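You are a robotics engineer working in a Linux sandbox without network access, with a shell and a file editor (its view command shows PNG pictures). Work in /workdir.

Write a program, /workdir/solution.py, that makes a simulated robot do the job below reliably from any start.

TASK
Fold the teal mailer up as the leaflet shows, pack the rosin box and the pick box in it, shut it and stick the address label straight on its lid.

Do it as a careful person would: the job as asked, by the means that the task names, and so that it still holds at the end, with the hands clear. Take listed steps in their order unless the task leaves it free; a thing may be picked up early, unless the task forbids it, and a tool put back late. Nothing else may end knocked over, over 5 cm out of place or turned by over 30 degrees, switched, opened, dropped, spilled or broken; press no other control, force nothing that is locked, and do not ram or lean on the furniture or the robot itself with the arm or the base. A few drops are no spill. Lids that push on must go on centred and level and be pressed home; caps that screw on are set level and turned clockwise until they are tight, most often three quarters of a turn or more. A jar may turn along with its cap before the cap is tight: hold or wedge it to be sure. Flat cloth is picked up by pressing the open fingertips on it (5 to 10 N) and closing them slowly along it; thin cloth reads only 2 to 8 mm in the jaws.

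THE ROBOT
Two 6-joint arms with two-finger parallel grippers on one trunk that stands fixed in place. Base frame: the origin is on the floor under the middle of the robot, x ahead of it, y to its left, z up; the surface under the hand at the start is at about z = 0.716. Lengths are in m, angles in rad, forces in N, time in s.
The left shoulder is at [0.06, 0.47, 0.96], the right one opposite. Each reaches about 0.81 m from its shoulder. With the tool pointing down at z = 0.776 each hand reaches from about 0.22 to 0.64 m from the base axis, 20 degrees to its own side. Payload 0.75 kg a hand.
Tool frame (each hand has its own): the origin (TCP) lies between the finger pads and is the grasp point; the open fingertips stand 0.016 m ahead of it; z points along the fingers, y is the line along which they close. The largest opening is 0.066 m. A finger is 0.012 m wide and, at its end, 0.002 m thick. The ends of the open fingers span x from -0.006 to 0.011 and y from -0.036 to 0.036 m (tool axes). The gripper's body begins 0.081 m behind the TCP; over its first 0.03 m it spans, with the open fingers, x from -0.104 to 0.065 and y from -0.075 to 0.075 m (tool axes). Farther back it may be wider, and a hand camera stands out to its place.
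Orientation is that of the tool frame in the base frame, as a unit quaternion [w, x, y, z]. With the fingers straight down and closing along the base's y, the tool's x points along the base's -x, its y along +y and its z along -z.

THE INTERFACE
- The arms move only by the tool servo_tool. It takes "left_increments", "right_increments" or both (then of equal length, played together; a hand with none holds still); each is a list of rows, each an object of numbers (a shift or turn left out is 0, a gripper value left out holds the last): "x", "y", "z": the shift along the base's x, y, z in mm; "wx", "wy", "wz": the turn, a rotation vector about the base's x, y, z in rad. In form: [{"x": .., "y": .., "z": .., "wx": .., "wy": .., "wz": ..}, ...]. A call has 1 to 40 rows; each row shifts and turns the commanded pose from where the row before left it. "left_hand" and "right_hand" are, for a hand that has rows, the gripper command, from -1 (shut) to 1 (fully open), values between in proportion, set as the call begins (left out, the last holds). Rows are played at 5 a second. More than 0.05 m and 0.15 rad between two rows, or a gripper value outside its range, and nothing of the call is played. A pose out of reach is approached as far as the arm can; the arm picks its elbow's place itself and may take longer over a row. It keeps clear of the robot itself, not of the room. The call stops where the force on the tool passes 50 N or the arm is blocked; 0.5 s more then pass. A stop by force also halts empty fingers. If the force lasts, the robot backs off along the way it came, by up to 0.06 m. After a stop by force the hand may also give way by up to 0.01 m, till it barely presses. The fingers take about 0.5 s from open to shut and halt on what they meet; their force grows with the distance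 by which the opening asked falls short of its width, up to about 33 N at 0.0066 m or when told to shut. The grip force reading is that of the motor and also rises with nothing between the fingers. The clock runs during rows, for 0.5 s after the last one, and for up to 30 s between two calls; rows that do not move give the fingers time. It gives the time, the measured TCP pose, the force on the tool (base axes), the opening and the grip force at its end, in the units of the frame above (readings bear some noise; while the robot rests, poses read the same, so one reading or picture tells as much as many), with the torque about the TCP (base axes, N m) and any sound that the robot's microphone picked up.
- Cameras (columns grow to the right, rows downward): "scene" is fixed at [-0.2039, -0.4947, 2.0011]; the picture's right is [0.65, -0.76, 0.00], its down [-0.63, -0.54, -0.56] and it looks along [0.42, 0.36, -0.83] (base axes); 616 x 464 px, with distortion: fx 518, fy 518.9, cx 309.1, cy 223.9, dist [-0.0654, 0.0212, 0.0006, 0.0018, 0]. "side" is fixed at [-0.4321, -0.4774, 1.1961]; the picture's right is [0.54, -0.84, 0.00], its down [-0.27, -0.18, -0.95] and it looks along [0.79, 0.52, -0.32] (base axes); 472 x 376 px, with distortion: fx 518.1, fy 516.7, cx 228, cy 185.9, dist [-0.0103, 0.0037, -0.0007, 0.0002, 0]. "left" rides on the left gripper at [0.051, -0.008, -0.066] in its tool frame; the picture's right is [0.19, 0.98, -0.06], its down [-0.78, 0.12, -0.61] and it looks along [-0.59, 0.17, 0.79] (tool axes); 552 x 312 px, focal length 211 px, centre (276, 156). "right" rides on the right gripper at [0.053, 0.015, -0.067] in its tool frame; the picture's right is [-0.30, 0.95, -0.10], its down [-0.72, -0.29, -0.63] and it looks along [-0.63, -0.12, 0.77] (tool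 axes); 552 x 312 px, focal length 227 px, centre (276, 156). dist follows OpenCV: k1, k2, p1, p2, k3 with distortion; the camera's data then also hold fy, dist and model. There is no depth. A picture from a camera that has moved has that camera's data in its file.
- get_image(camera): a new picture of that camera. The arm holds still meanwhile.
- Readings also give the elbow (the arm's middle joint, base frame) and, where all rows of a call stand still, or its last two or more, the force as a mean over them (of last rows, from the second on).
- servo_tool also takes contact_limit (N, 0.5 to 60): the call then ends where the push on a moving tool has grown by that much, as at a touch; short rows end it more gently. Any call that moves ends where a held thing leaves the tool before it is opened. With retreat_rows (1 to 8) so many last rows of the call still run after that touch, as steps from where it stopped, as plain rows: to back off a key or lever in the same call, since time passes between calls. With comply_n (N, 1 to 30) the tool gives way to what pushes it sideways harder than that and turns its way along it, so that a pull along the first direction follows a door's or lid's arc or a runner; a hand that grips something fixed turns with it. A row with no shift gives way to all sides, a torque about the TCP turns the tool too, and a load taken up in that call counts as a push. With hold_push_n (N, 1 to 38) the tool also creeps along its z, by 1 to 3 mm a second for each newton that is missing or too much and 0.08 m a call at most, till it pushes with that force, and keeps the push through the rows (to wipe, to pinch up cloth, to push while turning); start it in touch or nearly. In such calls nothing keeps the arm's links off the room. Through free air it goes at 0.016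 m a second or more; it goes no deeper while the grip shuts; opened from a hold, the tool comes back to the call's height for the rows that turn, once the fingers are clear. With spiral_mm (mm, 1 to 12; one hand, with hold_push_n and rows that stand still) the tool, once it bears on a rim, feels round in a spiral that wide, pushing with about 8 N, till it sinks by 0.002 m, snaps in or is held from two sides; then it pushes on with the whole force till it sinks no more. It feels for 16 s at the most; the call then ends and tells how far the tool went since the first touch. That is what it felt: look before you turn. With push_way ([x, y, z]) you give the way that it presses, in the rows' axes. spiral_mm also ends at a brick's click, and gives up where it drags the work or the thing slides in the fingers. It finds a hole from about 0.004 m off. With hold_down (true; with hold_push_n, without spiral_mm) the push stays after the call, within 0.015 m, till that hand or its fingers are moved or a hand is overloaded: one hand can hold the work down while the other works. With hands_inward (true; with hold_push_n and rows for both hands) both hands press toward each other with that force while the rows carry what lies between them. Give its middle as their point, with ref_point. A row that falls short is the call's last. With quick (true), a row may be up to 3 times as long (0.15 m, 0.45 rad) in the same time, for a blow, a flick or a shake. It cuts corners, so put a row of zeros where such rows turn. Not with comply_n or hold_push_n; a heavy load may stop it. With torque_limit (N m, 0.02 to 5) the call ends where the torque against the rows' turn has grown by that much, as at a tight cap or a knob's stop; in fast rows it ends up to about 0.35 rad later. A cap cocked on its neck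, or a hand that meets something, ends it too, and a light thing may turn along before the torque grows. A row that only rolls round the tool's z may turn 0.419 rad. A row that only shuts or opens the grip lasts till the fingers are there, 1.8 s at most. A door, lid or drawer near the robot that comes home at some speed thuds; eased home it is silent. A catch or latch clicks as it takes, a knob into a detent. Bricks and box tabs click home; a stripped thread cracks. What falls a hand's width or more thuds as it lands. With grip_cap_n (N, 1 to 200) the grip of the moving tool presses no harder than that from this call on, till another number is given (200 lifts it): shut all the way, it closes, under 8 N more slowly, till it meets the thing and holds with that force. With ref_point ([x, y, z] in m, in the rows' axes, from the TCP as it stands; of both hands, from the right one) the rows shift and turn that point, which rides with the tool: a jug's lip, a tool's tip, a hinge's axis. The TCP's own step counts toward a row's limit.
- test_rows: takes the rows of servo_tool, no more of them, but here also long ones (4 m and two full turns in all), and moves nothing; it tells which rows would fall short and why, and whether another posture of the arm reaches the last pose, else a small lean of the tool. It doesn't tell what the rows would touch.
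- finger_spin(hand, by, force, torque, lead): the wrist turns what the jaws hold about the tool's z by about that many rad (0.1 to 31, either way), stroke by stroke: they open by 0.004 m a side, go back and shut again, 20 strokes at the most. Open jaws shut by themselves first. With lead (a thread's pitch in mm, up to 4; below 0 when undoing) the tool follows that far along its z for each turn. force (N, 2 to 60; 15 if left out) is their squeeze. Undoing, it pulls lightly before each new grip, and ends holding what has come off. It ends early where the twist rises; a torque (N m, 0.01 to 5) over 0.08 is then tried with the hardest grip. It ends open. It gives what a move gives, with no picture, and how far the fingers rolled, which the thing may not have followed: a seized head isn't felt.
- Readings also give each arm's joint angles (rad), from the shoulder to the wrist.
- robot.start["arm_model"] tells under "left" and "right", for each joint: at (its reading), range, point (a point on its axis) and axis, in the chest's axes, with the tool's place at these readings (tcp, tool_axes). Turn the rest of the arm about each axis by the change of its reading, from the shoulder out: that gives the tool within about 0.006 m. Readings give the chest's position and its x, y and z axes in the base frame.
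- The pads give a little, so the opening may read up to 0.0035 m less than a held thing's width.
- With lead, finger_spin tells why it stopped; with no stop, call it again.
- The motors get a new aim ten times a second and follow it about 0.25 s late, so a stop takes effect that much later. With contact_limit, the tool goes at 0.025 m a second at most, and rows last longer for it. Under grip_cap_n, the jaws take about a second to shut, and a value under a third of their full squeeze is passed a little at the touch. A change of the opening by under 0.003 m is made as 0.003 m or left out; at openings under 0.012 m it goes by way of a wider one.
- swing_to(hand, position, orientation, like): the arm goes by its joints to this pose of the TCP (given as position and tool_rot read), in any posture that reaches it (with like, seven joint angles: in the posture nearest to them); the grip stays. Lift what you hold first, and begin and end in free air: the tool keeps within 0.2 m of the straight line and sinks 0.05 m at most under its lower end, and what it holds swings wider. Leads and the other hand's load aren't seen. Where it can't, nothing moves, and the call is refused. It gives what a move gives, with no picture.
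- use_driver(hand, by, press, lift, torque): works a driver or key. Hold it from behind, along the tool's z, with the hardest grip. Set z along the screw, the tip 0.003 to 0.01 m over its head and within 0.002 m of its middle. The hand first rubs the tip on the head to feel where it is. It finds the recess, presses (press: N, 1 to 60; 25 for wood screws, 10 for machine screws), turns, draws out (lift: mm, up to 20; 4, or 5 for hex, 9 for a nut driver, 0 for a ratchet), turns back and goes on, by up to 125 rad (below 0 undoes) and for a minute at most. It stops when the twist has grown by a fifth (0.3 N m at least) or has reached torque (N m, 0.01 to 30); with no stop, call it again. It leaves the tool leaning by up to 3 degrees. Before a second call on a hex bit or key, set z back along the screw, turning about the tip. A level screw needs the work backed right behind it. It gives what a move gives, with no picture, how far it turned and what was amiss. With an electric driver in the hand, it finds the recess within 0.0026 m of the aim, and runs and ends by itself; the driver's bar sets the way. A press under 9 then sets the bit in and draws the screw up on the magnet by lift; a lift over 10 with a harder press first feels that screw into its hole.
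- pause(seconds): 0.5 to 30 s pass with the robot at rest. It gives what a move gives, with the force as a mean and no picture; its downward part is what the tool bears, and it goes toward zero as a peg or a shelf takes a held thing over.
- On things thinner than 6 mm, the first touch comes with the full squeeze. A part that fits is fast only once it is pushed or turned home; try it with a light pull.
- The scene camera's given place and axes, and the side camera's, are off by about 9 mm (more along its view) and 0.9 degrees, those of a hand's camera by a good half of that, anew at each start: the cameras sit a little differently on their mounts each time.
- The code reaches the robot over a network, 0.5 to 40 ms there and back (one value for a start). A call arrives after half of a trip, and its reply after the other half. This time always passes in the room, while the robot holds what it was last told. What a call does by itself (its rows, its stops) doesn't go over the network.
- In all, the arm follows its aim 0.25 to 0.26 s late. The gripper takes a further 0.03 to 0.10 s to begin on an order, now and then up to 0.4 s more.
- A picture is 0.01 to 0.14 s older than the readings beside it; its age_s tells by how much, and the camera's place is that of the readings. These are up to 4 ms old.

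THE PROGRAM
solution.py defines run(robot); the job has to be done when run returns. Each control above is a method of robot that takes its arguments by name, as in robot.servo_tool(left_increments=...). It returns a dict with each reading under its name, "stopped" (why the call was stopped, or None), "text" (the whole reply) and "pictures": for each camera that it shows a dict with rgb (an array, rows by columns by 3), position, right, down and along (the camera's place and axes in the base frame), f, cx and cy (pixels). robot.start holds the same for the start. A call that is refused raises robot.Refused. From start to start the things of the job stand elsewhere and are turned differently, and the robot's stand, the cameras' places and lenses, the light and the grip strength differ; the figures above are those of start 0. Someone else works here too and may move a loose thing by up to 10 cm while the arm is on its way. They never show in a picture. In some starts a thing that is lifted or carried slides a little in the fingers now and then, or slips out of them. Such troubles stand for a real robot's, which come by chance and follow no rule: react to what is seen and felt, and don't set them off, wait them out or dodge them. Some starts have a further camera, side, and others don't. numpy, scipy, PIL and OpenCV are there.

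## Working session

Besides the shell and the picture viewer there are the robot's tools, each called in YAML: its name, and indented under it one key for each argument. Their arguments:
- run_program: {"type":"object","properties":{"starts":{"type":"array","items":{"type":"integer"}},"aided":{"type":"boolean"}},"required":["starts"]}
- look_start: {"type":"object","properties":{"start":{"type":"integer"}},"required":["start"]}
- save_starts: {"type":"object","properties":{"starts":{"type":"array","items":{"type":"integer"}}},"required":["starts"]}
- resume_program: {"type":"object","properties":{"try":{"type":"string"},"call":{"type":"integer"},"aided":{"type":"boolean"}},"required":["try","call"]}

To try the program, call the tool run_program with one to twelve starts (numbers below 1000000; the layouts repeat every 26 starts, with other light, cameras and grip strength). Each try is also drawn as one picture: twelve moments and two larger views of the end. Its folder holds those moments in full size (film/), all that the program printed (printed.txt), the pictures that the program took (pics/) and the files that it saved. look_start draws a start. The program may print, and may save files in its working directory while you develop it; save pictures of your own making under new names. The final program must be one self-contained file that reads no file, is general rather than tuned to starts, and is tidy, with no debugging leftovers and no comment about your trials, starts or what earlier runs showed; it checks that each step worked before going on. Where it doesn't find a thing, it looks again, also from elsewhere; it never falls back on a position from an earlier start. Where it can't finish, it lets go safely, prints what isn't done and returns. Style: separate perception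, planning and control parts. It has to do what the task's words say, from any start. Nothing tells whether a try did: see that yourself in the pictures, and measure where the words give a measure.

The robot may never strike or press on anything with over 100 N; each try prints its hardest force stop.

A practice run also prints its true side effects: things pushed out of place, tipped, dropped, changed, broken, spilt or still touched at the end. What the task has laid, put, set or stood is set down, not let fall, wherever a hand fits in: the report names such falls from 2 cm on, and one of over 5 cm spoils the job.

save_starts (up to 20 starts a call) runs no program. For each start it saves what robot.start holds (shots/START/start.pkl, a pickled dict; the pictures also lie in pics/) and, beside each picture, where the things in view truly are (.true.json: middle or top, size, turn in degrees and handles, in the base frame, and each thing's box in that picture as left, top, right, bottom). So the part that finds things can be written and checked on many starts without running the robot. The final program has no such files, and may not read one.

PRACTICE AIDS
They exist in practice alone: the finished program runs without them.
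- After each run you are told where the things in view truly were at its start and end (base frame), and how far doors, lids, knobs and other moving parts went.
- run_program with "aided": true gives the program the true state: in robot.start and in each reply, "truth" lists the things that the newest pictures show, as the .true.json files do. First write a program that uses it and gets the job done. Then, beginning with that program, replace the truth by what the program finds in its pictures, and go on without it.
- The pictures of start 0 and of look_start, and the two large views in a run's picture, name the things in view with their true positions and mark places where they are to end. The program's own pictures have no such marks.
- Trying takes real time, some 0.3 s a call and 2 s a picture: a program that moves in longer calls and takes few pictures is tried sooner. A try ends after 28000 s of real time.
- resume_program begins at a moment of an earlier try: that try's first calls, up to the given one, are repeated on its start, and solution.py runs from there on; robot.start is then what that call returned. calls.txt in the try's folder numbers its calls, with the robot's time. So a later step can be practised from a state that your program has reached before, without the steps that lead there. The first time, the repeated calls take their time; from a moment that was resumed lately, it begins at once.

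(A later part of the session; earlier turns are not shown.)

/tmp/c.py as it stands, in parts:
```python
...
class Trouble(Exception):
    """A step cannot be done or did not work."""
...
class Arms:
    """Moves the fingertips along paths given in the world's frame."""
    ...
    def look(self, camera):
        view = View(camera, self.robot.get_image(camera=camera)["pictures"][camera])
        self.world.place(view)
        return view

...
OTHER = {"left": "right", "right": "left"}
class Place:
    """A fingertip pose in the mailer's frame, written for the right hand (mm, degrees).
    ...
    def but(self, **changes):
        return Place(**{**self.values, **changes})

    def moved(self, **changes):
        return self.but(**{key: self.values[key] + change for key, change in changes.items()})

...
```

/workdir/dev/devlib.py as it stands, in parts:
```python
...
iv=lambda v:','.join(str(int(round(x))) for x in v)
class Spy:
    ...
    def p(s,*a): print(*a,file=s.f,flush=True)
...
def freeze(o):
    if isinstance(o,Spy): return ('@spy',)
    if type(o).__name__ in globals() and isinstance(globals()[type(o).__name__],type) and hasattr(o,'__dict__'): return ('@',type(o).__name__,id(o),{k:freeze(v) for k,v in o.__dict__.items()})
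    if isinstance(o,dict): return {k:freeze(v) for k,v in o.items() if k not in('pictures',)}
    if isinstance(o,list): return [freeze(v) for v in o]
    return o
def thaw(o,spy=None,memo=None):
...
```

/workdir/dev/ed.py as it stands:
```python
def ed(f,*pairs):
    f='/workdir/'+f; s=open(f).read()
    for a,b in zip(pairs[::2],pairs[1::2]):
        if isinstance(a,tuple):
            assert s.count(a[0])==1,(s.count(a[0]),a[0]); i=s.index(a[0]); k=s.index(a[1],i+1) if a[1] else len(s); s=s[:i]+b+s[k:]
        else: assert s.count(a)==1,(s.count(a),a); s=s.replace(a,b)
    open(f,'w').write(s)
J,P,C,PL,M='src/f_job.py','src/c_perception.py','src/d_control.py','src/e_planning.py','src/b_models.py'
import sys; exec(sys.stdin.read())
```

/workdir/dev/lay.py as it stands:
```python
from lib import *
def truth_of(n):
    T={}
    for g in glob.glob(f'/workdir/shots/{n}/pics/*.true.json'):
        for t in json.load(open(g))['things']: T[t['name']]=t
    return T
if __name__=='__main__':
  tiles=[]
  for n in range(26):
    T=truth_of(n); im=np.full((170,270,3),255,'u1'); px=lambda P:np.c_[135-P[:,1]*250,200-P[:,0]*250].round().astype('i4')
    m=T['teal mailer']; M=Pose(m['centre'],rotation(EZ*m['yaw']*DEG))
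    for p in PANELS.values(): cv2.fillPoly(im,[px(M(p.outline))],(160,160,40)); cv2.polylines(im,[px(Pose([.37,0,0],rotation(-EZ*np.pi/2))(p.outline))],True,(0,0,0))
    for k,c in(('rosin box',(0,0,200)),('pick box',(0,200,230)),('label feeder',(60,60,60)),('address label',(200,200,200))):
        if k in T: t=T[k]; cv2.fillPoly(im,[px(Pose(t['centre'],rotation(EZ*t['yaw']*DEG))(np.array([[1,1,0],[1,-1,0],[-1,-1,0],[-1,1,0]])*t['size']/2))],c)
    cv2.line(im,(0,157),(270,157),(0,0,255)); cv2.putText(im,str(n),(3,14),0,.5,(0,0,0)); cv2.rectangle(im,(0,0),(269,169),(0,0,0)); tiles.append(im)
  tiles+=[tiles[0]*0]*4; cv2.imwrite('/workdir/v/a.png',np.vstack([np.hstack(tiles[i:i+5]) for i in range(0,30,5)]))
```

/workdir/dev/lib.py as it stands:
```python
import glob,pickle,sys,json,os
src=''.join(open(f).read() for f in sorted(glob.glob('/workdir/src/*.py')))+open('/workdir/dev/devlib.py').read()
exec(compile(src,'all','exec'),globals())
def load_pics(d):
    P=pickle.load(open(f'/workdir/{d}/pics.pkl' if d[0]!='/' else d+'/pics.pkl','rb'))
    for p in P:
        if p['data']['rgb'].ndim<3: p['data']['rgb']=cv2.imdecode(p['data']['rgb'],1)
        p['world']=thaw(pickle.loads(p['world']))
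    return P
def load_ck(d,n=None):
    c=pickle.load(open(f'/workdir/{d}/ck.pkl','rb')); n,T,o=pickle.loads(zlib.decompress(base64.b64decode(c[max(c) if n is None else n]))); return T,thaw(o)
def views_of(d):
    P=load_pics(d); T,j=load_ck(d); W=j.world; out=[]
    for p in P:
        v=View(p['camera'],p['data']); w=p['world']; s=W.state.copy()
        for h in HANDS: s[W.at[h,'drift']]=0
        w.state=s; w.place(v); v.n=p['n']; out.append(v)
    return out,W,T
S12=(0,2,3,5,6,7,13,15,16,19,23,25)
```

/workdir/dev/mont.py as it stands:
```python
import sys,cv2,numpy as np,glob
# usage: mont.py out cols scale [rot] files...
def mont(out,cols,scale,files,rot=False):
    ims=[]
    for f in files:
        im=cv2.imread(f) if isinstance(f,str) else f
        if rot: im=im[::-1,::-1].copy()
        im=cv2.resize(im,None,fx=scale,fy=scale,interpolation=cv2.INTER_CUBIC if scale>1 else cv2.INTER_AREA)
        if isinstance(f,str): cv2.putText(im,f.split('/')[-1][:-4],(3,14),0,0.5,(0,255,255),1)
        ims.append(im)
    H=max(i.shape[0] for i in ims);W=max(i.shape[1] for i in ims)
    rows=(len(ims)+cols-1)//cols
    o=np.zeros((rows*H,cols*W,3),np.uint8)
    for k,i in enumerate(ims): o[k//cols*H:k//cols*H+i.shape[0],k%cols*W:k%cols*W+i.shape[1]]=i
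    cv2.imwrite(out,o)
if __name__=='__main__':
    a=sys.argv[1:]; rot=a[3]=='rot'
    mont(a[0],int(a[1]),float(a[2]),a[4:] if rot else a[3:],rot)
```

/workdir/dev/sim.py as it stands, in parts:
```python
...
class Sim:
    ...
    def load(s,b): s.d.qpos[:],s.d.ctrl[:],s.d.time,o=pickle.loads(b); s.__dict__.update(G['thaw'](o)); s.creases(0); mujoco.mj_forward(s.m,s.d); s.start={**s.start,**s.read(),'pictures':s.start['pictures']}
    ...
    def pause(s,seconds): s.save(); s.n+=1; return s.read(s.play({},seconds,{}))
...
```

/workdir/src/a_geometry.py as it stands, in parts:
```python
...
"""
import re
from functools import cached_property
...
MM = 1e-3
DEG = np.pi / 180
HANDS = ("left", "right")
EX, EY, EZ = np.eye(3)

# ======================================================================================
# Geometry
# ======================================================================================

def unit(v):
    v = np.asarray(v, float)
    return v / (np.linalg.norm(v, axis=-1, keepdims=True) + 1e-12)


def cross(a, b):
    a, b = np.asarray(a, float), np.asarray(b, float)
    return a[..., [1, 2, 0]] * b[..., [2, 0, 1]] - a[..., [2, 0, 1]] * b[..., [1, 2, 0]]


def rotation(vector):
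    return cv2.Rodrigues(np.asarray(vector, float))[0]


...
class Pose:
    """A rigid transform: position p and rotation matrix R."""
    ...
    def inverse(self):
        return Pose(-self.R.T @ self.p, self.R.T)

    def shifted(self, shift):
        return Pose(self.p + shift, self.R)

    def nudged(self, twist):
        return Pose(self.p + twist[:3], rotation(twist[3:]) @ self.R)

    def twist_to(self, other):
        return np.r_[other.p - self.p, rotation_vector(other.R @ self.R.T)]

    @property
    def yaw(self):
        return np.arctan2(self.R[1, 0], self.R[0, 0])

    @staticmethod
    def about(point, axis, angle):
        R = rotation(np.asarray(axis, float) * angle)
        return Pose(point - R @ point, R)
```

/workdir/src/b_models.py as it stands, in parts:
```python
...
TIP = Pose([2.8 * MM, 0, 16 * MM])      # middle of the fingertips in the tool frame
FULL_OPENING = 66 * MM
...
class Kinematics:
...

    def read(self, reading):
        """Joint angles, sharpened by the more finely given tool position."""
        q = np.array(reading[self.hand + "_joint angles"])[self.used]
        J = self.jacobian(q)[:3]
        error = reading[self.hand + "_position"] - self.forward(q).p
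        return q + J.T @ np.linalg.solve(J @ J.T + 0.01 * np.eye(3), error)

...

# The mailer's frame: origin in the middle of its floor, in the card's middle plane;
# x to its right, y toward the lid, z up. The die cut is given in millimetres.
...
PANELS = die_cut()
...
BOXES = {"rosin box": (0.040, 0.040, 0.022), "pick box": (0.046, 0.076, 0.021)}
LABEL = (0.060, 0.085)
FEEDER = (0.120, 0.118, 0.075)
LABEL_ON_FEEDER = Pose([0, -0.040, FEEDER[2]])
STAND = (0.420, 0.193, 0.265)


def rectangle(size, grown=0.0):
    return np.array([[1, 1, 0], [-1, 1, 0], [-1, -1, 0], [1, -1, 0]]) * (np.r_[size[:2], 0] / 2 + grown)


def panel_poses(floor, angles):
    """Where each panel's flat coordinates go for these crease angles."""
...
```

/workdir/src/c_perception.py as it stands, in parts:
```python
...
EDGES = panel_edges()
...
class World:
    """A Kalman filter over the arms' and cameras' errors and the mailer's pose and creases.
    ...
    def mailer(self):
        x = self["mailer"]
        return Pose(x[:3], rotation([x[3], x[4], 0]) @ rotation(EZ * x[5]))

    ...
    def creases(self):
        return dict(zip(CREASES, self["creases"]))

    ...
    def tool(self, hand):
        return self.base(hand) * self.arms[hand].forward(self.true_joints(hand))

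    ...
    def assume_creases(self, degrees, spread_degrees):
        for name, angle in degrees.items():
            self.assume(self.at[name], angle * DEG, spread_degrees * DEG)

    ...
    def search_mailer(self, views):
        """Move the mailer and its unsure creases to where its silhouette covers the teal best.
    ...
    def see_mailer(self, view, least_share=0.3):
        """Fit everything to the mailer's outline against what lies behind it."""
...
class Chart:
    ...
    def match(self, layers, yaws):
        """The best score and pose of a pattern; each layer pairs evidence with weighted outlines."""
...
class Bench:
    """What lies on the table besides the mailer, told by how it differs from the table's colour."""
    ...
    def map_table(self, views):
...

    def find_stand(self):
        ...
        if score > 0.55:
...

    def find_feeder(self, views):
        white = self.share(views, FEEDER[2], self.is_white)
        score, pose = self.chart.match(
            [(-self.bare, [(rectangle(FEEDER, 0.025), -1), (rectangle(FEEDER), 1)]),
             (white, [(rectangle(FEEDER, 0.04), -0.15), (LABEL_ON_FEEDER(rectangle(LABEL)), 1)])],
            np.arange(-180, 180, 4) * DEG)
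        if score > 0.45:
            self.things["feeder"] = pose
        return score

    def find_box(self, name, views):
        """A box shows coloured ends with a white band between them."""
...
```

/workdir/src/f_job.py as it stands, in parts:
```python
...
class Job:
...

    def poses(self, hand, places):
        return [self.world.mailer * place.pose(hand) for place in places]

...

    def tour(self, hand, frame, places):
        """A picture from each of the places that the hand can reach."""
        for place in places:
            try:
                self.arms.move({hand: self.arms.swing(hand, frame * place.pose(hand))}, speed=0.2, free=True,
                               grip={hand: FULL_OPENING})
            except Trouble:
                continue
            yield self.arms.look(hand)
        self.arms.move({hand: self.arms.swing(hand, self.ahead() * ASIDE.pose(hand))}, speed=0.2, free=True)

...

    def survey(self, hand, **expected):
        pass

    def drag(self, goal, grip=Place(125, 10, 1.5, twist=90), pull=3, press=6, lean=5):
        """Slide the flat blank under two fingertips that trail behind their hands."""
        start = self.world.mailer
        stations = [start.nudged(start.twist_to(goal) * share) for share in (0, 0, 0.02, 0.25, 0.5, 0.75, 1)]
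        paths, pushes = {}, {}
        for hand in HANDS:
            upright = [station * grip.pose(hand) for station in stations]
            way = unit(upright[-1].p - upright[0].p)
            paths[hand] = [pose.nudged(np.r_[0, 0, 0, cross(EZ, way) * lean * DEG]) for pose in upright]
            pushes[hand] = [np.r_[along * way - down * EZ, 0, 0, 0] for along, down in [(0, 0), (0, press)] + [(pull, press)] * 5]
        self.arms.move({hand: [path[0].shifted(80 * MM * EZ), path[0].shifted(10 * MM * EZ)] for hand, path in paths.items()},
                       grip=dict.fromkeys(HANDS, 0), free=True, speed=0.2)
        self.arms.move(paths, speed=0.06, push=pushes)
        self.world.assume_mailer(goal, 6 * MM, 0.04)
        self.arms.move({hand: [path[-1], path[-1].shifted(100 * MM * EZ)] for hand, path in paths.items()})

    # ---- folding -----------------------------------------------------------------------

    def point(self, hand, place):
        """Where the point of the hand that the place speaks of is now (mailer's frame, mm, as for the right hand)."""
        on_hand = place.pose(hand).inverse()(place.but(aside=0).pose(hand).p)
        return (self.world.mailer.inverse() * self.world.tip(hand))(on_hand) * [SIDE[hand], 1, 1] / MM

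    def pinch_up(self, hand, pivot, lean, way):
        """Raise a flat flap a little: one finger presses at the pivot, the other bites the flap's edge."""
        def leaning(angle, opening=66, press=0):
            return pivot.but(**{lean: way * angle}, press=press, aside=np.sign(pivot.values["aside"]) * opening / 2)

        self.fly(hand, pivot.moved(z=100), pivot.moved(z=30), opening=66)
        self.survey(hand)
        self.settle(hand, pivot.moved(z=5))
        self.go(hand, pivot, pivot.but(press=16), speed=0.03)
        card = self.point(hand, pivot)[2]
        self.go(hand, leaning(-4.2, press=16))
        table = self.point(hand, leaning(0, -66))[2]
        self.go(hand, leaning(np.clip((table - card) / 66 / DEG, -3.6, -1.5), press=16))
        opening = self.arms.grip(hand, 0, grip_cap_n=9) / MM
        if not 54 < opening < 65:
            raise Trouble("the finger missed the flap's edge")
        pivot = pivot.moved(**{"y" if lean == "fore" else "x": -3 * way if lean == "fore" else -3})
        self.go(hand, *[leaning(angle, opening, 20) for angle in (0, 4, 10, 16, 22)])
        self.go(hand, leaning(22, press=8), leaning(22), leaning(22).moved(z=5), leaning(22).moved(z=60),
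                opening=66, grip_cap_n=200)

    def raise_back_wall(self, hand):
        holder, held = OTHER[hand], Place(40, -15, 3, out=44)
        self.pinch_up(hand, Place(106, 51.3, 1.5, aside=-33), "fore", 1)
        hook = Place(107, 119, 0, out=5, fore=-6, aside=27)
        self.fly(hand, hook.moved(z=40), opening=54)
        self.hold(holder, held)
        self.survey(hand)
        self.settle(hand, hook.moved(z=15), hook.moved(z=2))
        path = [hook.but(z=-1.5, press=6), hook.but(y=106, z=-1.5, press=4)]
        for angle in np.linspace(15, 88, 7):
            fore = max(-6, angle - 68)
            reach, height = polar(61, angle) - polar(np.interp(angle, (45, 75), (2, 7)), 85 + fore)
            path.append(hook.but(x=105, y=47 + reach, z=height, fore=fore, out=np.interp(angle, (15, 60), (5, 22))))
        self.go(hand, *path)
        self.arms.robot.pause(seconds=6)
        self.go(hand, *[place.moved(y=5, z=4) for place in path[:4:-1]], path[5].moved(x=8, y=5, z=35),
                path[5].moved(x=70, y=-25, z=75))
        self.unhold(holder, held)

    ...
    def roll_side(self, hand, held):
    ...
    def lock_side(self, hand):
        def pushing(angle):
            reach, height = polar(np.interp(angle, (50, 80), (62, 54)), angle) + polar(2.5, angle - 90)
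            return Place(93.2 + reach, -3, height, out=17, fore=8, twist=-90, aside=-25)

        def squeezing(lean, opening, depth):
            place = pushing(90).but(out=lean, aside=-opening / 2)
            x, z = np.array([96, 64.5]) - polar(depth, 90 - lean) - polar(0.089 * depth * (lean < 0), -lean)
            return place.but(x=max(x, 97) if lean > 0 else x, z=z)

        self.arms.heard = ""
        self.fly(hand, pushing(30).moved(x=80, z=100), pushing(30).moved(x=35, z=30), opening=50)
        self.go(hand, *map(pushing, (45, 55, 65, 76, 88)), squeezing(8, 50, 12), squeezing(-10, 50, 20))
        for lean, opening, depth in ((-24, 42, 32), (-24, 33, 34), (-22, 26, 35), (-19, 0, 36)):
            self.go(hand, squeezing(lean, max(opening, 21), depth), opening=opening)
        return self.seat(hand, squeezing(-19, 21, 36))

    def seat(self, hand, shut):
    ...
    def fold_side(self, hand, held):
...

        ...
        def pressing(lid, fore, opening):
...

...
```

```bash
cd /workdir && cp -r src /tmp/src_bak1 && python3 dev/ed.py <<'E'
ed('src/a_geometry.py','''def rotation(vector):''','''def angle_between(a, b):
    return np.arccos(np.clip(np.sum(unit(a) * unit(b), axis=-1), -1, 1))


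def rotation(vector):''')
ed(M,'''    def read(self, reading):''','''    def ease(self, positions, turns):
        """For many tool poses at once: how far the joints stay from their limits and from straight."""
        shoulder, elbow, wrist = self.points[[1, 2, 4]]
        upper, fore = np.linalg.norm(elbow - shoulder), np.linalg.norm(wrist - elbow)
        span = positions + turns @ self.tool.inverse()(wrist) - shoulder
        bend = np.arccos(np.clip((np.sum(span ** 2, axis=-1) - upper ** 2 - fore ** 2) / (2 * upper * fore), -1, 1))
        slope = angle_between(span, EZ) - np.arctan2(fore * np.sin(bend), upper + fore * np.cos(bend))
        outward = unit(span * [1, 1, 0])
        forearm = outward * np.sin(slope + bend)[..., None] + EZ * np.cos(slope + bend)[..., None]
        hinge, flexion = cross(forearm, turns[..., 2]), angle_between(forearm, turns[..., 2])
        most = self.limits[:, 1]
        return np.min([bend - 0.25, 2 * (most[1] - self.rest[1] + angle_between(elbow - shoulder, EZ) - slope),
                       most[3] - angle_between(hinge, cross(EZ, outward)), most[4] - flexion, flexion - 0.12,
                       most[5] - angle_between(hinge, turns[..., 1])], axis=0)

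    def read(self, reading):''',
'''# The mailer's frame: origin''','''def hand_hull(opening):
    """Points on the outside of a hand, in the fingertips' frame."""
    half = opening / 2 / MM
    points = [(x, half + y, -back) for back, y, xs in ((0, 1, (-5, 5)), (20, 10, (-12, 9)), (40, 19, (-19, 13)), (60, 27, (-26, 18)))
              for x in xs]
    points += [(x, y, z) for x in (-20, 20) for y in (15, 45, 75) for z in (-88, -112)]
    points += [(63, 22, z) for z in (-84, -103)]
    points += [(x, 25, z) for x in (-60, -90, -117) for z in (-109, -150)]
    points += [(x, 25, z) for x in (-25, 25) for z in (-150, -180, -210, -240)]
    return np.vstack([points, np.multiply(points, [1, -1, 1])]) * MM


# The mailer's frame: origin''',
'STAND = (0.420, 0.193, 0.265)\n','STAND = (0.420, 0.193, 0.265)\nSTAND_SLANT = 28 * DEG\n')
ed(P,'''    def find_feeder(''','''    def find_wall(self):
        bare = self.bare.copy()
        if "stand" in self.things:
            bare[np.all(np.abs(self.things["stand"].inverse()(self.chart.points)) < np.array(STAND) / 2 + 0.02, axis=2)] = 1
        strip = rectangle((0.7, 0.08))
        score, pose = self.chart.match([(-bare, [(strip + 0.04 * EY, 1), (strip - 0.04 * EY, -1)])], np.arange(-120, -59, 3) * DEG)
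        if score > 1.2:
            self.things["wall"] = pose
        return score

    def find_feeder(''')
s=open('/workdir/'+PL).read()+'''

class Sweep:
    """The room that hands and card take up during some work, in the frame of the thing worked on."""

    def __init__(self, tracks, card=()):
        """tracks: for each hand, its fingertip poses with the opening at each; card: further points."""
        self.tools, points = {}, [np.reshape(card, (-1, 3))]
        for hand, track in tracks.items():
            self.tools[hand] = [pose * TIP.inverse() for pose, _ in track]
            for (before, _), (pose, opening) in zip(track[:1] + track, track):
                twist, hull = pose.twist_to(before), hand_hull(opening)
                steps = int(np.linalg.norm(twist[:3]) / 0.02 + np.linalg.norm(twist[3:]) / 0.2) + 1
                points += [pose.nudged(twist * step / steps)(hull) for step in range(steps)]
        points = np.vstack(points)
        points = points[points[:, 2].argsort()]
        self.points = points[np.unique(np.round(points[:, :2] / 0.012), axis=0, return_index=True)[1]]


class Obstacle:
    """An upright block on the table; its front may lean back."""

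    def __init__(self, pose, size, slant=0.0):
        self.to_own, self.size, self.slant = pose.inverse(), size, slant

    def distance(self, points):
        x, y, z = np.moveaxis(self.to_own(points), -1, 0)
        width, depth, height = self.size
        front = z * np.sin(self.slant) - (y + depth / 2) * np.cos(self.slant)
        gaps = np.array([np.abs(x) - width / 2, np.maximum(y - depth / 2, front), z - height])
        return np.linalg.norm(np.maximum(gaps, 0), axis=0) + np.minimum(gaps.max(axis=0), 0)


class Room:
    """Judges where work can be done."""

    def __init__(self, world, things):
        self.world = world
        shapes = {"stand": (STAND, STAND_SLANT), "feeder": (FEEDER,), **{name: (size,) for name, size in BOXES.items()}}
        self.obstacles = {name: Obstacle(pose, *shapes[name]) for name, pose in things.items() if name in shapes}
        self.obstacles["robot's deck"] = Obstacle(Pose(), (2 * 0.176, 1.3, 0.825))
        if "feeder" in things:
            self.obstacles["label"] = Obstacle(things["feeder"] * LABEL_ON_FEEDER, (*LABEL, 0))
        if "wall" in things:
            self.obstacles["wall"] = Obstacle(things["wall"] * Pose(EY / 2), (3, 1, 1))

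    def margins(self, sweep, frames, without=()):
        """With the sweep in each of the frames: the room to spare to each obstacle and to each arm's limits."""
        origins, turns = np.array([frame.p for frame in frames])[:, None], np.array([frame.R for frame in frames])
        points = origins + sweep.points @ turns.transpose(0, 2, 1)
        margins = {name: obstacle.distance(points).min(axis=1) for name, obstacle in self.obstacles.items() if name not in without}
        for hand, tools in sweep.tools.items():
            positions = origins + np.array([tool.p for tool in tools]) @ turns.transpose(0, 2, 1)
            margins[hand] = 0.1 * self.world.arms[hand].ease(positions, turns[:, None] @ [tool.R for tool in tools]).min(axis=1)
        return margins

    def margin(self, sweep, frames, without=()):
        return np.min(list(self.margins(sweep, frames, without).values()), axis=0)
'''
open('/workdir/'+PL,'w').write(s)
E
git -C /workdir status >/dev/null 2>&1 || echo nogit
python3 - <<'E'
s=open('/workdir/src/f_job.py').read()
cut=lambda a,b:s[s.index(a):s.index(b) if b else None]
head='''# ======================================================================================
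# Skills: what the hands do to the mailer
# ======================================================================================

PARKED = Place(230, -40, 150, out=10, fore=10, twist=20)
HOLD_FLOOR = Place(40, -15, 3, out=44)
HOLD_FLAP = Place(146, 0, 3, out=44)
HOLD_WALL = Place(72, -12, 68, out=74)


class Hands:
    """Moves the hands through places in the mailer's frame."""

    def __init__(self, world, arms):
        self.world, self.arms = world, arms

'''+cut('    def poses(','    @staticmethod\n    def above')+cut('    def point(','    def pinch_up')+'''    def grip(self, hand, opening, **options):
        return self.arms.grip(hand, opening * MM, **options) / MM

    def wait(self, seconds):
        self.arms.robot.pause(seconds=seconds)

    def clicks(self):
        return self.arms.heard.count("click")

    def survey(self, *hands):
        """Find the mailer and its creases anew, with the fixed cameras and those of these hands."""
        views = [self.arms.look(camera) for camera in (*self.world.fixed, *hands)]
        self.check(self.world.search_mailer(views) > 0.7, "the mailer does not look as it should")
        for view in views:
            self.world.see_mailer(view)

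    def expect(self, degrees, spread=8):
        self.world.assume_creases(degrees, spread)

    def angle(self, crease):
        return self.world.creases[crease] / DEG

    def check(self, condition, complaint):
        if not condition:
            raise Trouble(complaint)


class Folding(Hands):
    """The folding steps. Each begins and ends with both hands parked beside the mailer."""

    def hold_place(self, hand):
        return HOLD_WALL if self.angle(hand + " outer") > 70 else HOLD_FLAP

    @staticmethod
    def above(place):
        return place.moved(x=60, y=-15, z=30) if place.values["z"] > 50 else place.moved(x=5, z=100)

    def hold(self, hand, place=None):
        place = place or self.hold_place(hand)
        self.fly(hand, self.above(place), place.moved(z=10), opening=50 if place is HOLD_WALL else 60)
        self.go(hand, place, place.but(press=20), speed=0.04)

    def unhold(self, hand, place=None):
        place = place or self.hold_place(hand)
        self.go(hand, place, place.moved(z=5), place.moved(z=15), self.above(place))
        self.fly(hand, PARKED, opening=66)

    def finish(self, hand, degrees, tolerance, held=None):
        """Park both hands and see that these creases have come to rest where they should."""
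        self.fly(hand, PARKED, opening=66)
        self.unhold(OTHER[hand], held)
        self.expect(degrees, 20)
        self.survey(*HANDS)
        for crease, angle in degrees.items():
            self.check(abs(self.angle(crease) - angle) < tolerance, f"the {crease} crease is at {self.angle(crease):.0f} degrees")

'''
body=cut('    def pinch_up',None).replace('self.arms.robot.pause(seconds=','self.wait(').replace('self.arms.grip(hand, 0, grip_cap_n=9) / MM','self.grip(hand, 0, grip_cap_n=9)').replace('self.arms.grip(','self.grip(').replace('        self.arms.heard = ""\n','')
tail='''


class Rehearsal(Folding):
    """Goes through the steps without the robot, to learn how much room each takes."""

    def __init__(self, world):
        super().__init__(copy.deepcopy(world), None)
        self.tracks, self.clicked = {}, 0

    def sweep(self, step, hand):
        poses = panel_poses(Pose(), self.world.creases)
        card = [poses[name](EDGES[1][EDGES[0] == index]) for index, name in enumerate(PANELS)]
        self.tracks = {each: [(PARKED.pose(each), FULL_OPENING)] for each in HANDS}
        step(self, hand)
        return Sweep(self.tracks, np.vstack(card))

    def go(self, hand, *places, opening=None, **_):
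        track = self.tracks[hand]
        track += [(place.pose(hand), track[-1][1] if opening is None else opening * MM) for place in places]

    fly = settle = go

    def point(self, hand, place):
        return np.zeros(3)

    def grip(self, hand, opening, **_):
        return 60

    def clicks(self):
        self.clicked += 2
        return self.clicked

    def skip(self, *_):
        pass

    wait = survey = check = skip


'''
job='''# ======================================================================================
# The job
# ======================================================================================

'''+cut('ASIDE =','HOLD =')+'''STEPS = ((Folding.raise_back_wall, HANDS), (Folding.fold_back_wall, HANDS), (Folding.fold_front_wall, HANDS),
         (Folding.fold_ears, ["left"]), (Folding.fold_ears, ["right"]), (Folding.fold_side, ["left"]),
         (Folding.fold_side, ["right"]), (Folding.fold_tuck, HANDS), (Folding.fold_wing, ["right"]),
         (Folding.fold_wing, ["left"]), (Folding.shut_lid, HANDS))


class Job(Folding):
    def __init__(self, robot):
        world = World(robot.start)
        super().__init__(world, Arms(robot, world))

'''+cut('    def tour(','    def survey(')+cut('    def drag(','    # ---- folding')
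open('/workdir/src/f_skills.py','w').write(head+body.rstrip('\n')+tail); open('/workdir/src/g_job.py','w').write(job)
import os; os.remove('/workdir/src/f_job.py')
E
sed -i "s#J,P,C,PL,M='src/f_job.py'#S='src/f_skills.py'; J,P,C,PL,M='src/g_job.py'#" dev/ed.py
sed -i 's/^import re$/import copy\nimport re/' src/a_geometry.py
python3 dev/ed.py <<'E'
ed(J,'        self.fixed = sorted(set(pictures) - set(HANDS))\n','','in self.fixed','in world.fixed')
ed(P,'        self.arms = {hand: Kin','        self.fixed = sorted(set(start["pictures"]) - set(HANDS))\n        self.arms = {hand: Kin')
ed(S,'''        if not 54 < opening < 65:
            raise Trouble("the finger missed the flap's edge")
''','''        self.check(54 < opening < 65, "the finger missed the flap's edge")
''',
'''        holder, held = OTHER[hand], Place(40, -15, 3, out=44)
''','',
'''        self.hold(holder, held)
''','''        self.hold(OTHER[hand], HOLD_FLOOR)
        self.expect({"back": 5, hand + " back ear": 0}, 3)
''',
'''        self.unhold(holder, held)
''','''        self.expect({hand + " back ear": 10})
        self.finish(hand, {"back": 42}, 18, HOLD_FLOOR)
''',
'''        holder = OTHER[hand]
        self.hold(holder)
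        behind''','''        self.hold(OTHER[hand])
        behind''',
'''z=20))
        self.fly(hand, PARKED)
        self.unhold(holder)
''','''z=20))
        self.expect({"left back ear": -15, "right back ear": -15})
        self.expect({"lid": 0, "tuck": 0, "left wing": 0, "right wing": 0}, 3)
        self.finish(hand, {"back": 91}, 8)
''',
'''        holder = OTHER[hand]
        self.pinch_up''','''        self.pinch_up''',
'''        self.hold(holder)
        self.survey(hand)
        path = [hook.but(y=-121''','''        self.hold(OTHER[hand])
        self.expect({"front": 6}, 4)
        self.survey(hand)
        path = [hook.but(y=-121''',
'''speed=0.15)
        self.unhold(holder)
''','''speed=0.15)
        self.expect({"left front ear": -25, "right front ear": -25}, 12)
        self.finish(hand, {"front": 90}, 12)
''',
'''        holder = OTHER[hand]
        self.survey(hand)
        self.hold(holder)
''','''        self.hold(OTHER[hand])
        self.survey(hand)
''',
'''        self.fly(hand, PARKED)
        self.unhold(holder)
''','''        self.expect({"front": 87, "back": 86}, 4)
        self.finish(hand, {hand + " front ear": 94, hand + " back ear": 94}, 35)
''',
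'''    def roll_side(self, hand, held):
        other = OTHER[hand]
''','''    def roll_side(self, hand):
''','''        self.hold(other, held)
''','''        self.hold(OTHER[hand])
        self.expect({hand + " inner": 6}, 4)
''',
'        return self.seat(','        self.seat(',
('        self.go(hand, shut, opening=0','        self.go(hand, Place(89, -3, 45'),'''        enough = self.clicks() + 2
        self.go(hand, shut, opening=0, grip_cap_n=8)
        for force in (12, 18, 23, 28, 33):
            if self.clicks() < enough:
                self.go(hand, shut.but(press=force, inward=-3))
        self.go(hand, shut.moved(z=4))
        self.go(hand, Place(89, -3, 32, out=-15, fore=8, twist=-90), opening=40, grip_cap_n=200)
        self.check(self.clicks() >= enough, "the tabs did not click into their slots")
''',
('    def fold_side(','    def fold_tuck'),'''    def fold_side(self, hand):
        self.roll_side(hand)
        self.lock_side(hand)
        self.expect({f"{hand} {part}": 90 for part in ("front ear", "back ear", "top", "inner")}, 1)
        self.expect({"front": 89, "back": 89}, 2)
        self.finish(hand, {hand + " outer": 90}, 15)

''',
'''wrist."""
        self.survey(hand)
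''','''wrist."""
        self.hold(OTHER[hand])
        self.survey(hand)
''',
'''opening=36)

    def fold_wing(self, hand):
''','''opening=36)
        self.expect({hand + " wing": -8})
        self.expect({"lid": 0}, 4)
        self.finish(hand, {"tuck": 88}, 25)

    def fold_wing(self, hand):
        self.hold(OTHER[hand])
''',
'''path[2].moved(x=50), opening=48)
''','''path[2].moved(x=50), opening=48)
        self.expect({"lid": 0}, 4)
        self.finish(hand, {hand + " wing": 95}, 20)
''',
('        for force in (10, 16, 22):','\n\nclass Rehearsal'),'''        self.go(hand, pressing(90, -2, 54).but(press=14))
        self.go(hand, pressing(90, -2, 54), pressing(90, -2, 54).moved(z=70))
        self.fly(hand, PARKED, opening=66)
        self.expect({"lid": 88}, 10)
        self.expect({"tuck": 95, "left wing": 92, "right wing": 92}, 4)
        self.survey(*HANDS)
        self.check(self.angle("lid") > 84, "the lid is not shut")
''')
E
cat > dev/tbench.py <<'E'
import sys; sys.path.insert(0,'/workdir/dev')
from lay import *
out={}
for n in S12:
    V,W,T=views_of(f'runs/056_start{n}')
    b=Bench(W,V); vs=V[-8:]+[[v for v in V[:-8] if v.camera==h][-1] for h in HANDS]
    b.map_table(vs); b.find_stand(); b.find_feeder(vs); s=b.find_wall(); w=b.things.get('wall',Pose()); print(n,f'{s:.2f}',iv(w.p[:2]*1e3),round(w.yaw/DEG),end=' | ')
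    for nm in BOXES: b.things[nm]=b.find_box(nm,vs)[1].shifted(-BOXES[nm][2]*EZ)
    out[n]=freeze(b)
pickle.dump(out,open('/tmp/bench.pkl','wb'))
E
python3 dev/tbench.py
cat > dev/tplan.py <<'E'
import sys; sys.path.insert(0,'/workdir/dev')
from lay import *
B={n:thaw(b) for n,b in pickle.load(open('/tmp/bench.pkl','rb')).items()}
t0=time.time(); r=Rehearsal(B[0].world); SW=[]
for st,hs in STEPS:
    rs={h:Rehearsal(r.world) for h in hs}; SW.append({h:rs[h].sweep(st,h) for h in hs}); r=rs[hs[0]]
print(time.time()-t0,[len(s.points) for d in SW for s in d.values()])
for n in map(int,sys.argv[1:]) if sys.argv[1:] else S12:
    b=B[n]; R=Room(b.world,b.things); t0=time.time()
    F=[Pose([x,y,b.world.mailer.p[2]],rotation(EZ*a*DEG)) for x in np.arange(.31,.435,.015) for y in np.arange(-.12,.125,.02) for a in range(-114,-65,8)]
    M=np.array([np.max([R.margin(s,F,BOXES) for s in d.values()],0) for d in SW]); k=M.min(0).argmax(); o=[]
    for d in SW:
        h=max(d,key=lambda h:R.margin(d[h],[F[k]],BOXES)); m=R.margins(d[h],[F[k]],BOXES); w=min(m,key=m.get); o.append(f'{h[0].upper()}{m[w][0]*1e3:.0f}{w[:2]}')
    print(n,iv(F[k].p[:2]*1e3),round(F[k].yaw/DEG),*o,'| best',iv(M.max(1)*1e3),f'{time.time()-t0:.0f}s')
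E
python3 dev/tplan.py
```

```text
nogit
0 1.38 146,408 -90 | 2 1.96 770,-208 -99 | 3 1.70 802,-196 -102 | 5 1.89 794,-304 -99 | 6 1.09 0,0 0 | 7 1.99 750,-28 -84 | 13 1.95 750,324 -78 | 15 1.97 806,144 -81 | 16 1.75 766,80 -84 | 19 0.96 0,0 0 | 23 1.96 734,-336 -105 | 25 0.99 0,0 0 | 0.19463062286376953 [839, 840, 1052, 1055, 746, 746, 869, 904, 876, 899, 801, 801, 850, 848, 678, 678]
0 310,-120 -66 L-440wa L-390wa R-293wa L-329wa R-433wa L-329wa R-379wa L-313wa R-421wa L-313wa L-290wa | best -440,-390,-239,-302,-302,-254,-252,-278,-278,-278,-290 2s
2 370,-40 -82 L-11st R3ri R23ro L-13ro R17fe L18le R-1ri L27fe R13le L27fe R40ri | best 30,32,39,6,39,37,30,52,47,37,66 2s
3 385,-20 -90 L11le R15ri L38ro L25le R17ri L30le R24ri R27le R27le L23ri R51ri | best 35,32,58,39,39,35,34,58,50,50,64 2s
5 385,-20 -90 L9le R12ri L38ro L23le R15ri L28le R23ri R25le R25le L22ri R50ri | best 34,30,56,32,37,33,32,56,48,45,62 2s
6 355,-60 -90 L13le R24ri L8ro L-8st R-2ro L4le R13ri R22le R22le L-6st R41ri | best 35,29,35,14,28,29,24,45,45,25,62 2s
7 355,0 -90 R3ri R7fe L8ro L-2ro R-2ro L30le R17le L17ri R17le L8st L55le | best 29,29,46,13,37,33,25,43,31,26,63 2s
13 355,60 -90 R15ri L-6st L8ro L-2ro R-2ro L15le R7ri L24ri R11fe L24ri L43le | best 36,26,39,25,28,22,24,46,30,37,65 2s
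15 355,20 -90 R6ri L-0st L8ro L-2ro R-2ro L21fe R15le L19ri R11fe L19ri L50le | best 36,19,44,28,35,25,26,53,42,36,64 2s
16 370,40 -90 R11ri R5fe L23ro L-1st R13ro L19le R16fe L20st R17le L2st L46le | best 27,26,47,8,27,25,16,44,32,28,63 2s
19 370,60 -90 R3ri L2fe R23ro L2fe R-8fe L2fe R-7ri R17le R17le L6fe L42le | best 36,31,47,34,31,29,12,53,45,50,64 2s
23 370,40 -90 R13ri L23fe R23ro L10le R5fe L21le R18fe R19le R19le L18fe L47le | best 35,33,55,37,38,36,26,57,50,51,65 2s
25 355,40 -90 R9ri R-9fe L8ro L-2ro R-2ro L21le R12le R12le R12le L-0st L45le | best 30,16,40,14,24,21,22,37,23,22,62 2s
```

```bash
cd /workdir && ls src && cat src/g_job.py | head -30 && sed -n '/def find_stand/,/def find_feeder/p' src/c_perception.py
```

```text
a_geometry.py
b_models.py
c_perception.py
d_control.py
e_planning.py
f_skills.py
g_job.py
# ======================================================================================
# The job
# ======================================================================================

ASIDE = Place(300, -85, 260)
CALIBRATION = (Place(40, 50, 170, fore=-5, twist=90), Place(30, -10, 130, out=15, twist=63), Place(10, 40, 110),
               Place(115, 10, 70, out=25), Place(120, -50, 75, fore=-10, twist=-59), Place(100, -40, 60, out=10),
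               Place(110, 60, 65, out=30, twist=90), Place(120, 0, 90, out=-5, twist=121), Place(100, -20, 200, out=10, fore=12, twist=100))
OVERLOOK = (Place(200, -45, 210), Place(350, -45, 210), Place(500, -65, 210))
STEPS = ((Folding.raise_back_wall, HANDS), (Folding.fold_back_wall, HANDS), (Folding.fold_front_wall, HANDS),
         (Folding.fold_ears, ["left"]), (Folding.fold_ears, ["right"]), (Folding.fold_side, ["left"]),
         (Folding.fold_side, ["right"]), (Folding.fold_tuck, HANDS), (Folding.fold_wing, ["right"]),
         (Folding.fold_wing, ["left"]), (Folding.shut_lid, HANDS))


class Job(Folding):
    def __init__(self, robot):
        world = World(robot.start)
        super().__init__(world, Arms(robot, world))

    def tour(self, hand, frame, places):
        """A picture from each of the places that the hand can reach."""
        for place in places:
            try:
                self.arms.move({hand: self.arms.swing(hand, frame * place.pose(hand))}, speed=0.2, free=True,
                               grip={hand: FULL_OPENING})
            except Trouble:
                continue
            yield self.arms.look(hand)
        self.arms.move({hand: self.arms.swing(hand, self.ahead() * ASIDE.pose(hand))}, speed=0.2, free=True)
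    def find_stand(self):
        rim = rectangle(STAND, 0.03) * [1, 0.7, 1] - [0, 0.3 * (STAND[1] / 2 + 0.03), 0]
        score, pose = self.chart.match([(-self.bare, [(rim, -3), (rectangle(STAND), 1)])], np.arange(-130, -49, 2) * DEG)
        if score > 0.55:
            self.things["stand"] = pose
        return score

    def find_wall(self):
        bare = self.bare.copy()
        if "stand" in self.things:
            bare[np.all(np.abs(self.things["stand"].inverse()(self.chart.points)) < np.array(STAND) / 2 + 0.02, axis=2)] = 1
        strip = rectangle((0.7, 0.08))
        score, pose = self.chart.match([(-bare, [(strip + 0.04 * EY, 1), (strip - 0.04 * EY, -1)])], np.arange(-120, -59, 3) * DEG)
        if score > 1.2:
            self.things["wall"] = pose
        return score

    def find_feeder(self, views):
```

```bash
cd /workdir && python3 dev/ed.py <<'E'
ed(P,'        bare = self.bare.copy()\n','        bare = np.where(self.chart.xs < 0.55, 1, self.bare)\n')
E
python3 dev/tbench.py; cat > /tmp/t.py <<'E'
import sys; sys.argv=['x','3']; exec(open('/workdir/dev/tplan.py').read())
tiles=[]
for (st,hs),d in zip(STEPS,SW):
    if 'right' not in d: continue
    s=d['right']; im=np.full((260,420,3),255,'u1')
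    for p in s.points:
        c=cv2.applyColorMap(np.uint8([[np.clip(255-p[2]*1000,0,255)]]),cv2.COLORMAP_JET)[0,0].tolist(); cv2.circle(im,(int(210+p[0]*500),int(150-p[1]*500)),3,c,-1)
    for pn in PANELS.values(): cv2.polylines(im,[np.c_[210+pn.outline[:,0]*500,150-pn.outline[:,1]*500].astype('i4')],True,(0,0,0))
    cv2.putText(im,st.__name__,(3,14),0,.5,(0,0,0)); tiles.append(im)
cv2.imwrite('v/a.png',np.vstack([np.hstack(tiles[i:i+4]) for i in (0,4)]))
E
python3 /tmp/t.py
```

```text
0 1.05 0,0 0 | 2 1.05 0,0 0 | 3 1.05 0,0 0 | 5 1.05 0,0 0 | 6 1.05 0,0 0 | 7 1.05 0,0 0 | 13 1.05 0,0 0 | 15 1.05 0,0 0 | 16 1.05 0,0 0 | 19 1.05 0,0 0 | 23 1.05 0,0 0 | 25 1.05 0,0 0 | 0.18954110145568848 [839, 840, 1052, 1055, 746, 746, 869, 904, 876, 899, 801, 801, 850, 848, 678, 678]
3 385,-20 -90 L11le R15ri L38ro L25le R17ri L30le R24ri R27le R27le L23ri R51ri | best 35,32,58,39,39,35,34,58,50,50,64 2s
```

View /workdir/v/a.png

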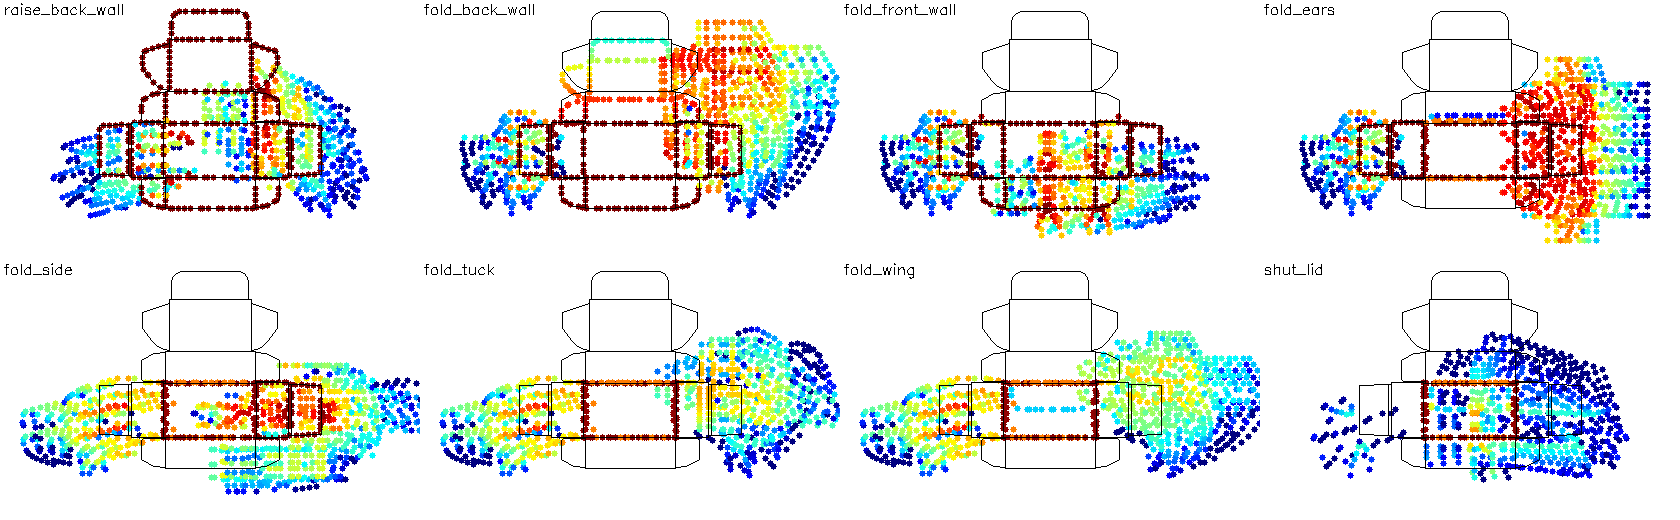

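```bash
cd /workdir && python3 dev/ed.py <<'E'
ed(P,'self.chart.xs < 0.55','self.chart.points[..., 0] < 0.55')
E
python3 dev/tbench.py; grep -v "^  \|see" runs/054_start9/log.txt | cut -c1-150; sed -n '/^def main/,/^STATE/p' runs/055_start9/solution.py | cut -c1-260 | grep -v ^STATE; grep -v "^  \|see" runs/055_start9/log.txt | cut -c1-150; python3 dev/mont.py v/a.png 4 0.75 runs/054_start9/s33[1369]*right.jpg runs/055_start9/s35[248]*left.jpg runs/055_start9/s365*left.jpg
```

```text
0 1.00 0,0 0 | 2 1.96 770,-208 -99 | 3 1.70 802,-196 -102 | 5 1.89 794,-304 -99 | 6 1.09 0,0 0 | 7 1.99 750,-28 -84 | 13 1.95 750,324 -78 | 15 1.97 806,144 -81 | 16 1.75 766,80 -84 | 19 0.96 0,0 0 | 23 1.96 734,-336 -105 | 25 0.99 0,0 0 | 326 R 417,-148,164 w65.9 | front=89 back=91 lid=91 tuck=90 LFE=90? LBE=90? LO=90 LT=94 LI=85 LW=92 RFE=90? RBE=90? RO=90? RT=93 RI=86? RW=92 M388,-7,7
327 R 415,-149,144 w20.0 |
328 R 396,-142,77 |
329 snap right | front=89 back=91 lid=91 tuck=90 LFE=90? LBE=90? LO=90 LT=94 LI=85 LW=92 RFE=90? RBE=90? RO=90? RT=93 RI=86? RW=92 M388,-7,731/-86
330 R 368,-129,74 |
331 snap right | front=89 back=91 lid=91 tuck=90 LFE=90? LBE=90? LO=90 LT=94 LI=85 LW=92 RFE=90? RBE=90? RO=90 RT=93 RI=86? RW=92? M388,-7,731/-86
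332 R 367,-129,75 w1.1 |
334 snap right scene | front=89 back=91 lid=91 tuck=90 LFE=90? LBE=90? LO=90 LT=94 LI=85 LW=92 RFE=90? RBE=90? RO=90 RT=93 RI=86? RW=92? M388,-7,731/-
335 R 367,-127,89 w0.0 |
337 snap right scene | front=89 back=91 lid=91 tuck=90 LFE=90? LBE=90? LO=90 LT=94 LI=85 LW=92 RFE=90? RBE=90? RO=90 RT=93 RI=86? RW=92? M388,-7,731/-
338 R 368,-121,110 |
340 snap right scene | front=89 back=91 lid=91 tuck=90 LFE=90? LBE=90? LO=90 LT=94 LI=85 LW=92 RFE=90? RBE=90? RO=90 RT=93 RI=86? RW=92? M388,-7,731/-
341 R 368,-110,134 |
343 snap right scene | front=89 back=91 lid=91 tuck=90 LFE=90? LBE=90? LO=90 LT=94 LI=85 LW=92 RFE=90? RBE=90? RO=90 RT=93 RI=86? RW=92? M388,-7,731/-
344 R 368,-110,164 |
346 snap right scene | front=89 back=91 lid=91 tuck=90 LFE=90? LBE=90? LO=90 LT=94 LI=85 LW=92 RFE=90? RBE=90? RO=90 RT=93 RI=86? RW=92? M388,-7,731/-
def main(robot):
    j=begin(robot); 
    h='right'; A=j.arms
    G=Place(46,-36,68,out=64,twist=90,swing=18)
    def sn(*c): snap(*c); SPY.p('    ',SPY.T['address label'],SPY.T['teal mailer']['centre'],SPY.T['teal mailer']['yaw'])
    def over(z): s=1.2*(95-np.sqrt(95**2-min(z,36)**2)); return G.moved(x=-.6*s,y=.8*s,z=z)
    D=Place(-8,12,64.5,out=25)
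    j.fly('left',D.moved(x=60,z=50),opening=40)
    j.fly(h,over(70)); j.settle(h,over(50)); sn('left')
    j.go(h,over(36),over(25),speed=.03); sn('left')
    j.go(h,over(15),over(8),over(0),speed=.03); sn('left','scene')
    j.settle('left',D.moved(z=12)); j.go('left',D,D.but(press=10),speed=.03); sn('left')
    j.go(h,G.but(aside=-3),opening=6); sn('scene')
    j.go(h,G.but(aside=-3).moved(x=25,y=-10),speed=.02); sn('scene')
    j.go(h,G.moved(x=80,y=-30,z=50)); j.go('left',D,D.moved(z=10),D.moved(x=20,z=40)); sn('left','scene')

347 L -53,11,115 w40.5 | front=89 back=91 lid=91 tuck=90 LFE=90? LBE=90? LO=90 LT=94 LI=85 LW=92? RFE=90? RBE=90? RO=90 RT=93 RI=86 RW=92 M388,-7,731/
348 R 39,-29,138 w0.0 |
349 R 41,-29,117 |
350 snap left | front=89 back=91 lid=91 tuck=90 LFE=90? LBE=90? LO=90 LT=94 LI=85 LW=92 RFE=90? RBE=90? RO=90 RT=93 RI=86 RW=92 M388,-7,731/-86?
351 R 45,-31,93 |
352 snap left | front=89 back=91 lid=91 tuck=90 LFE=90? LBE=90? LO=90 LT=94 LI=85 LW=92 RFE=90? RBE=90? RO=90 RT=93 RI=86 RW=92 M388,-7,731/-86?
353 R 45,-34,71 e-1,2,3 | tuck=89
355 snap left scene | front=89 back=91 lid=91 tuck=89 LFE=90? LBE=90? LO=90 LT=94 LI=85 LW=92 RFE=90? RBE=90? RO=90 RT=93 RI=86 RW=92 M388,-7,731/-86?
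356 L 9,12,76 |
357 L 8,12,67 e0,0,3 F10,6,16 |
358 snap left | front=89 back=91 lid=91 tuck=89 LFE=90? LBE=90? LO=90 LT=94 LI=85 LW=92? RFE=90? RBE=90? RO=90 RT=93 RI=86 RW=92 M388,-7,731/-86?
359 R 46,-36,67 e-1,0,2 w5.7 |
360 snap scene | front=89 back=91 lid=91 tuck=89 LFE=90? LBE=90? LO=90 LT=94 LI=85 LW=92? RFE=90? RBE=90? RO=90 RT=93 RI=86 RW=92 M388,-7,731/-86?
361 R 69,-46,68 e-3,0,2 |
362 snap scene | front=89 back=91 lid=91 tuck=89 LFE=90? LBE=90? LO=90 LT=94 LI=85 LW=92? RFE=90? RBE=90? RO=90 RT=93 RI=86 RW=92 M388,-7,731/-86?
363 R 125,-66,119 |
364 L -12,11,105 |
366 snap left scene | front=89 back=91 lid=91 tuck=89 LFE=90? LBE=90? LO=90 LT=94 LI=85 LW=92? RFE=90? RBE=90? RO=90 RT=93 RI=86 RW=92 M388,-7,731/-86
```

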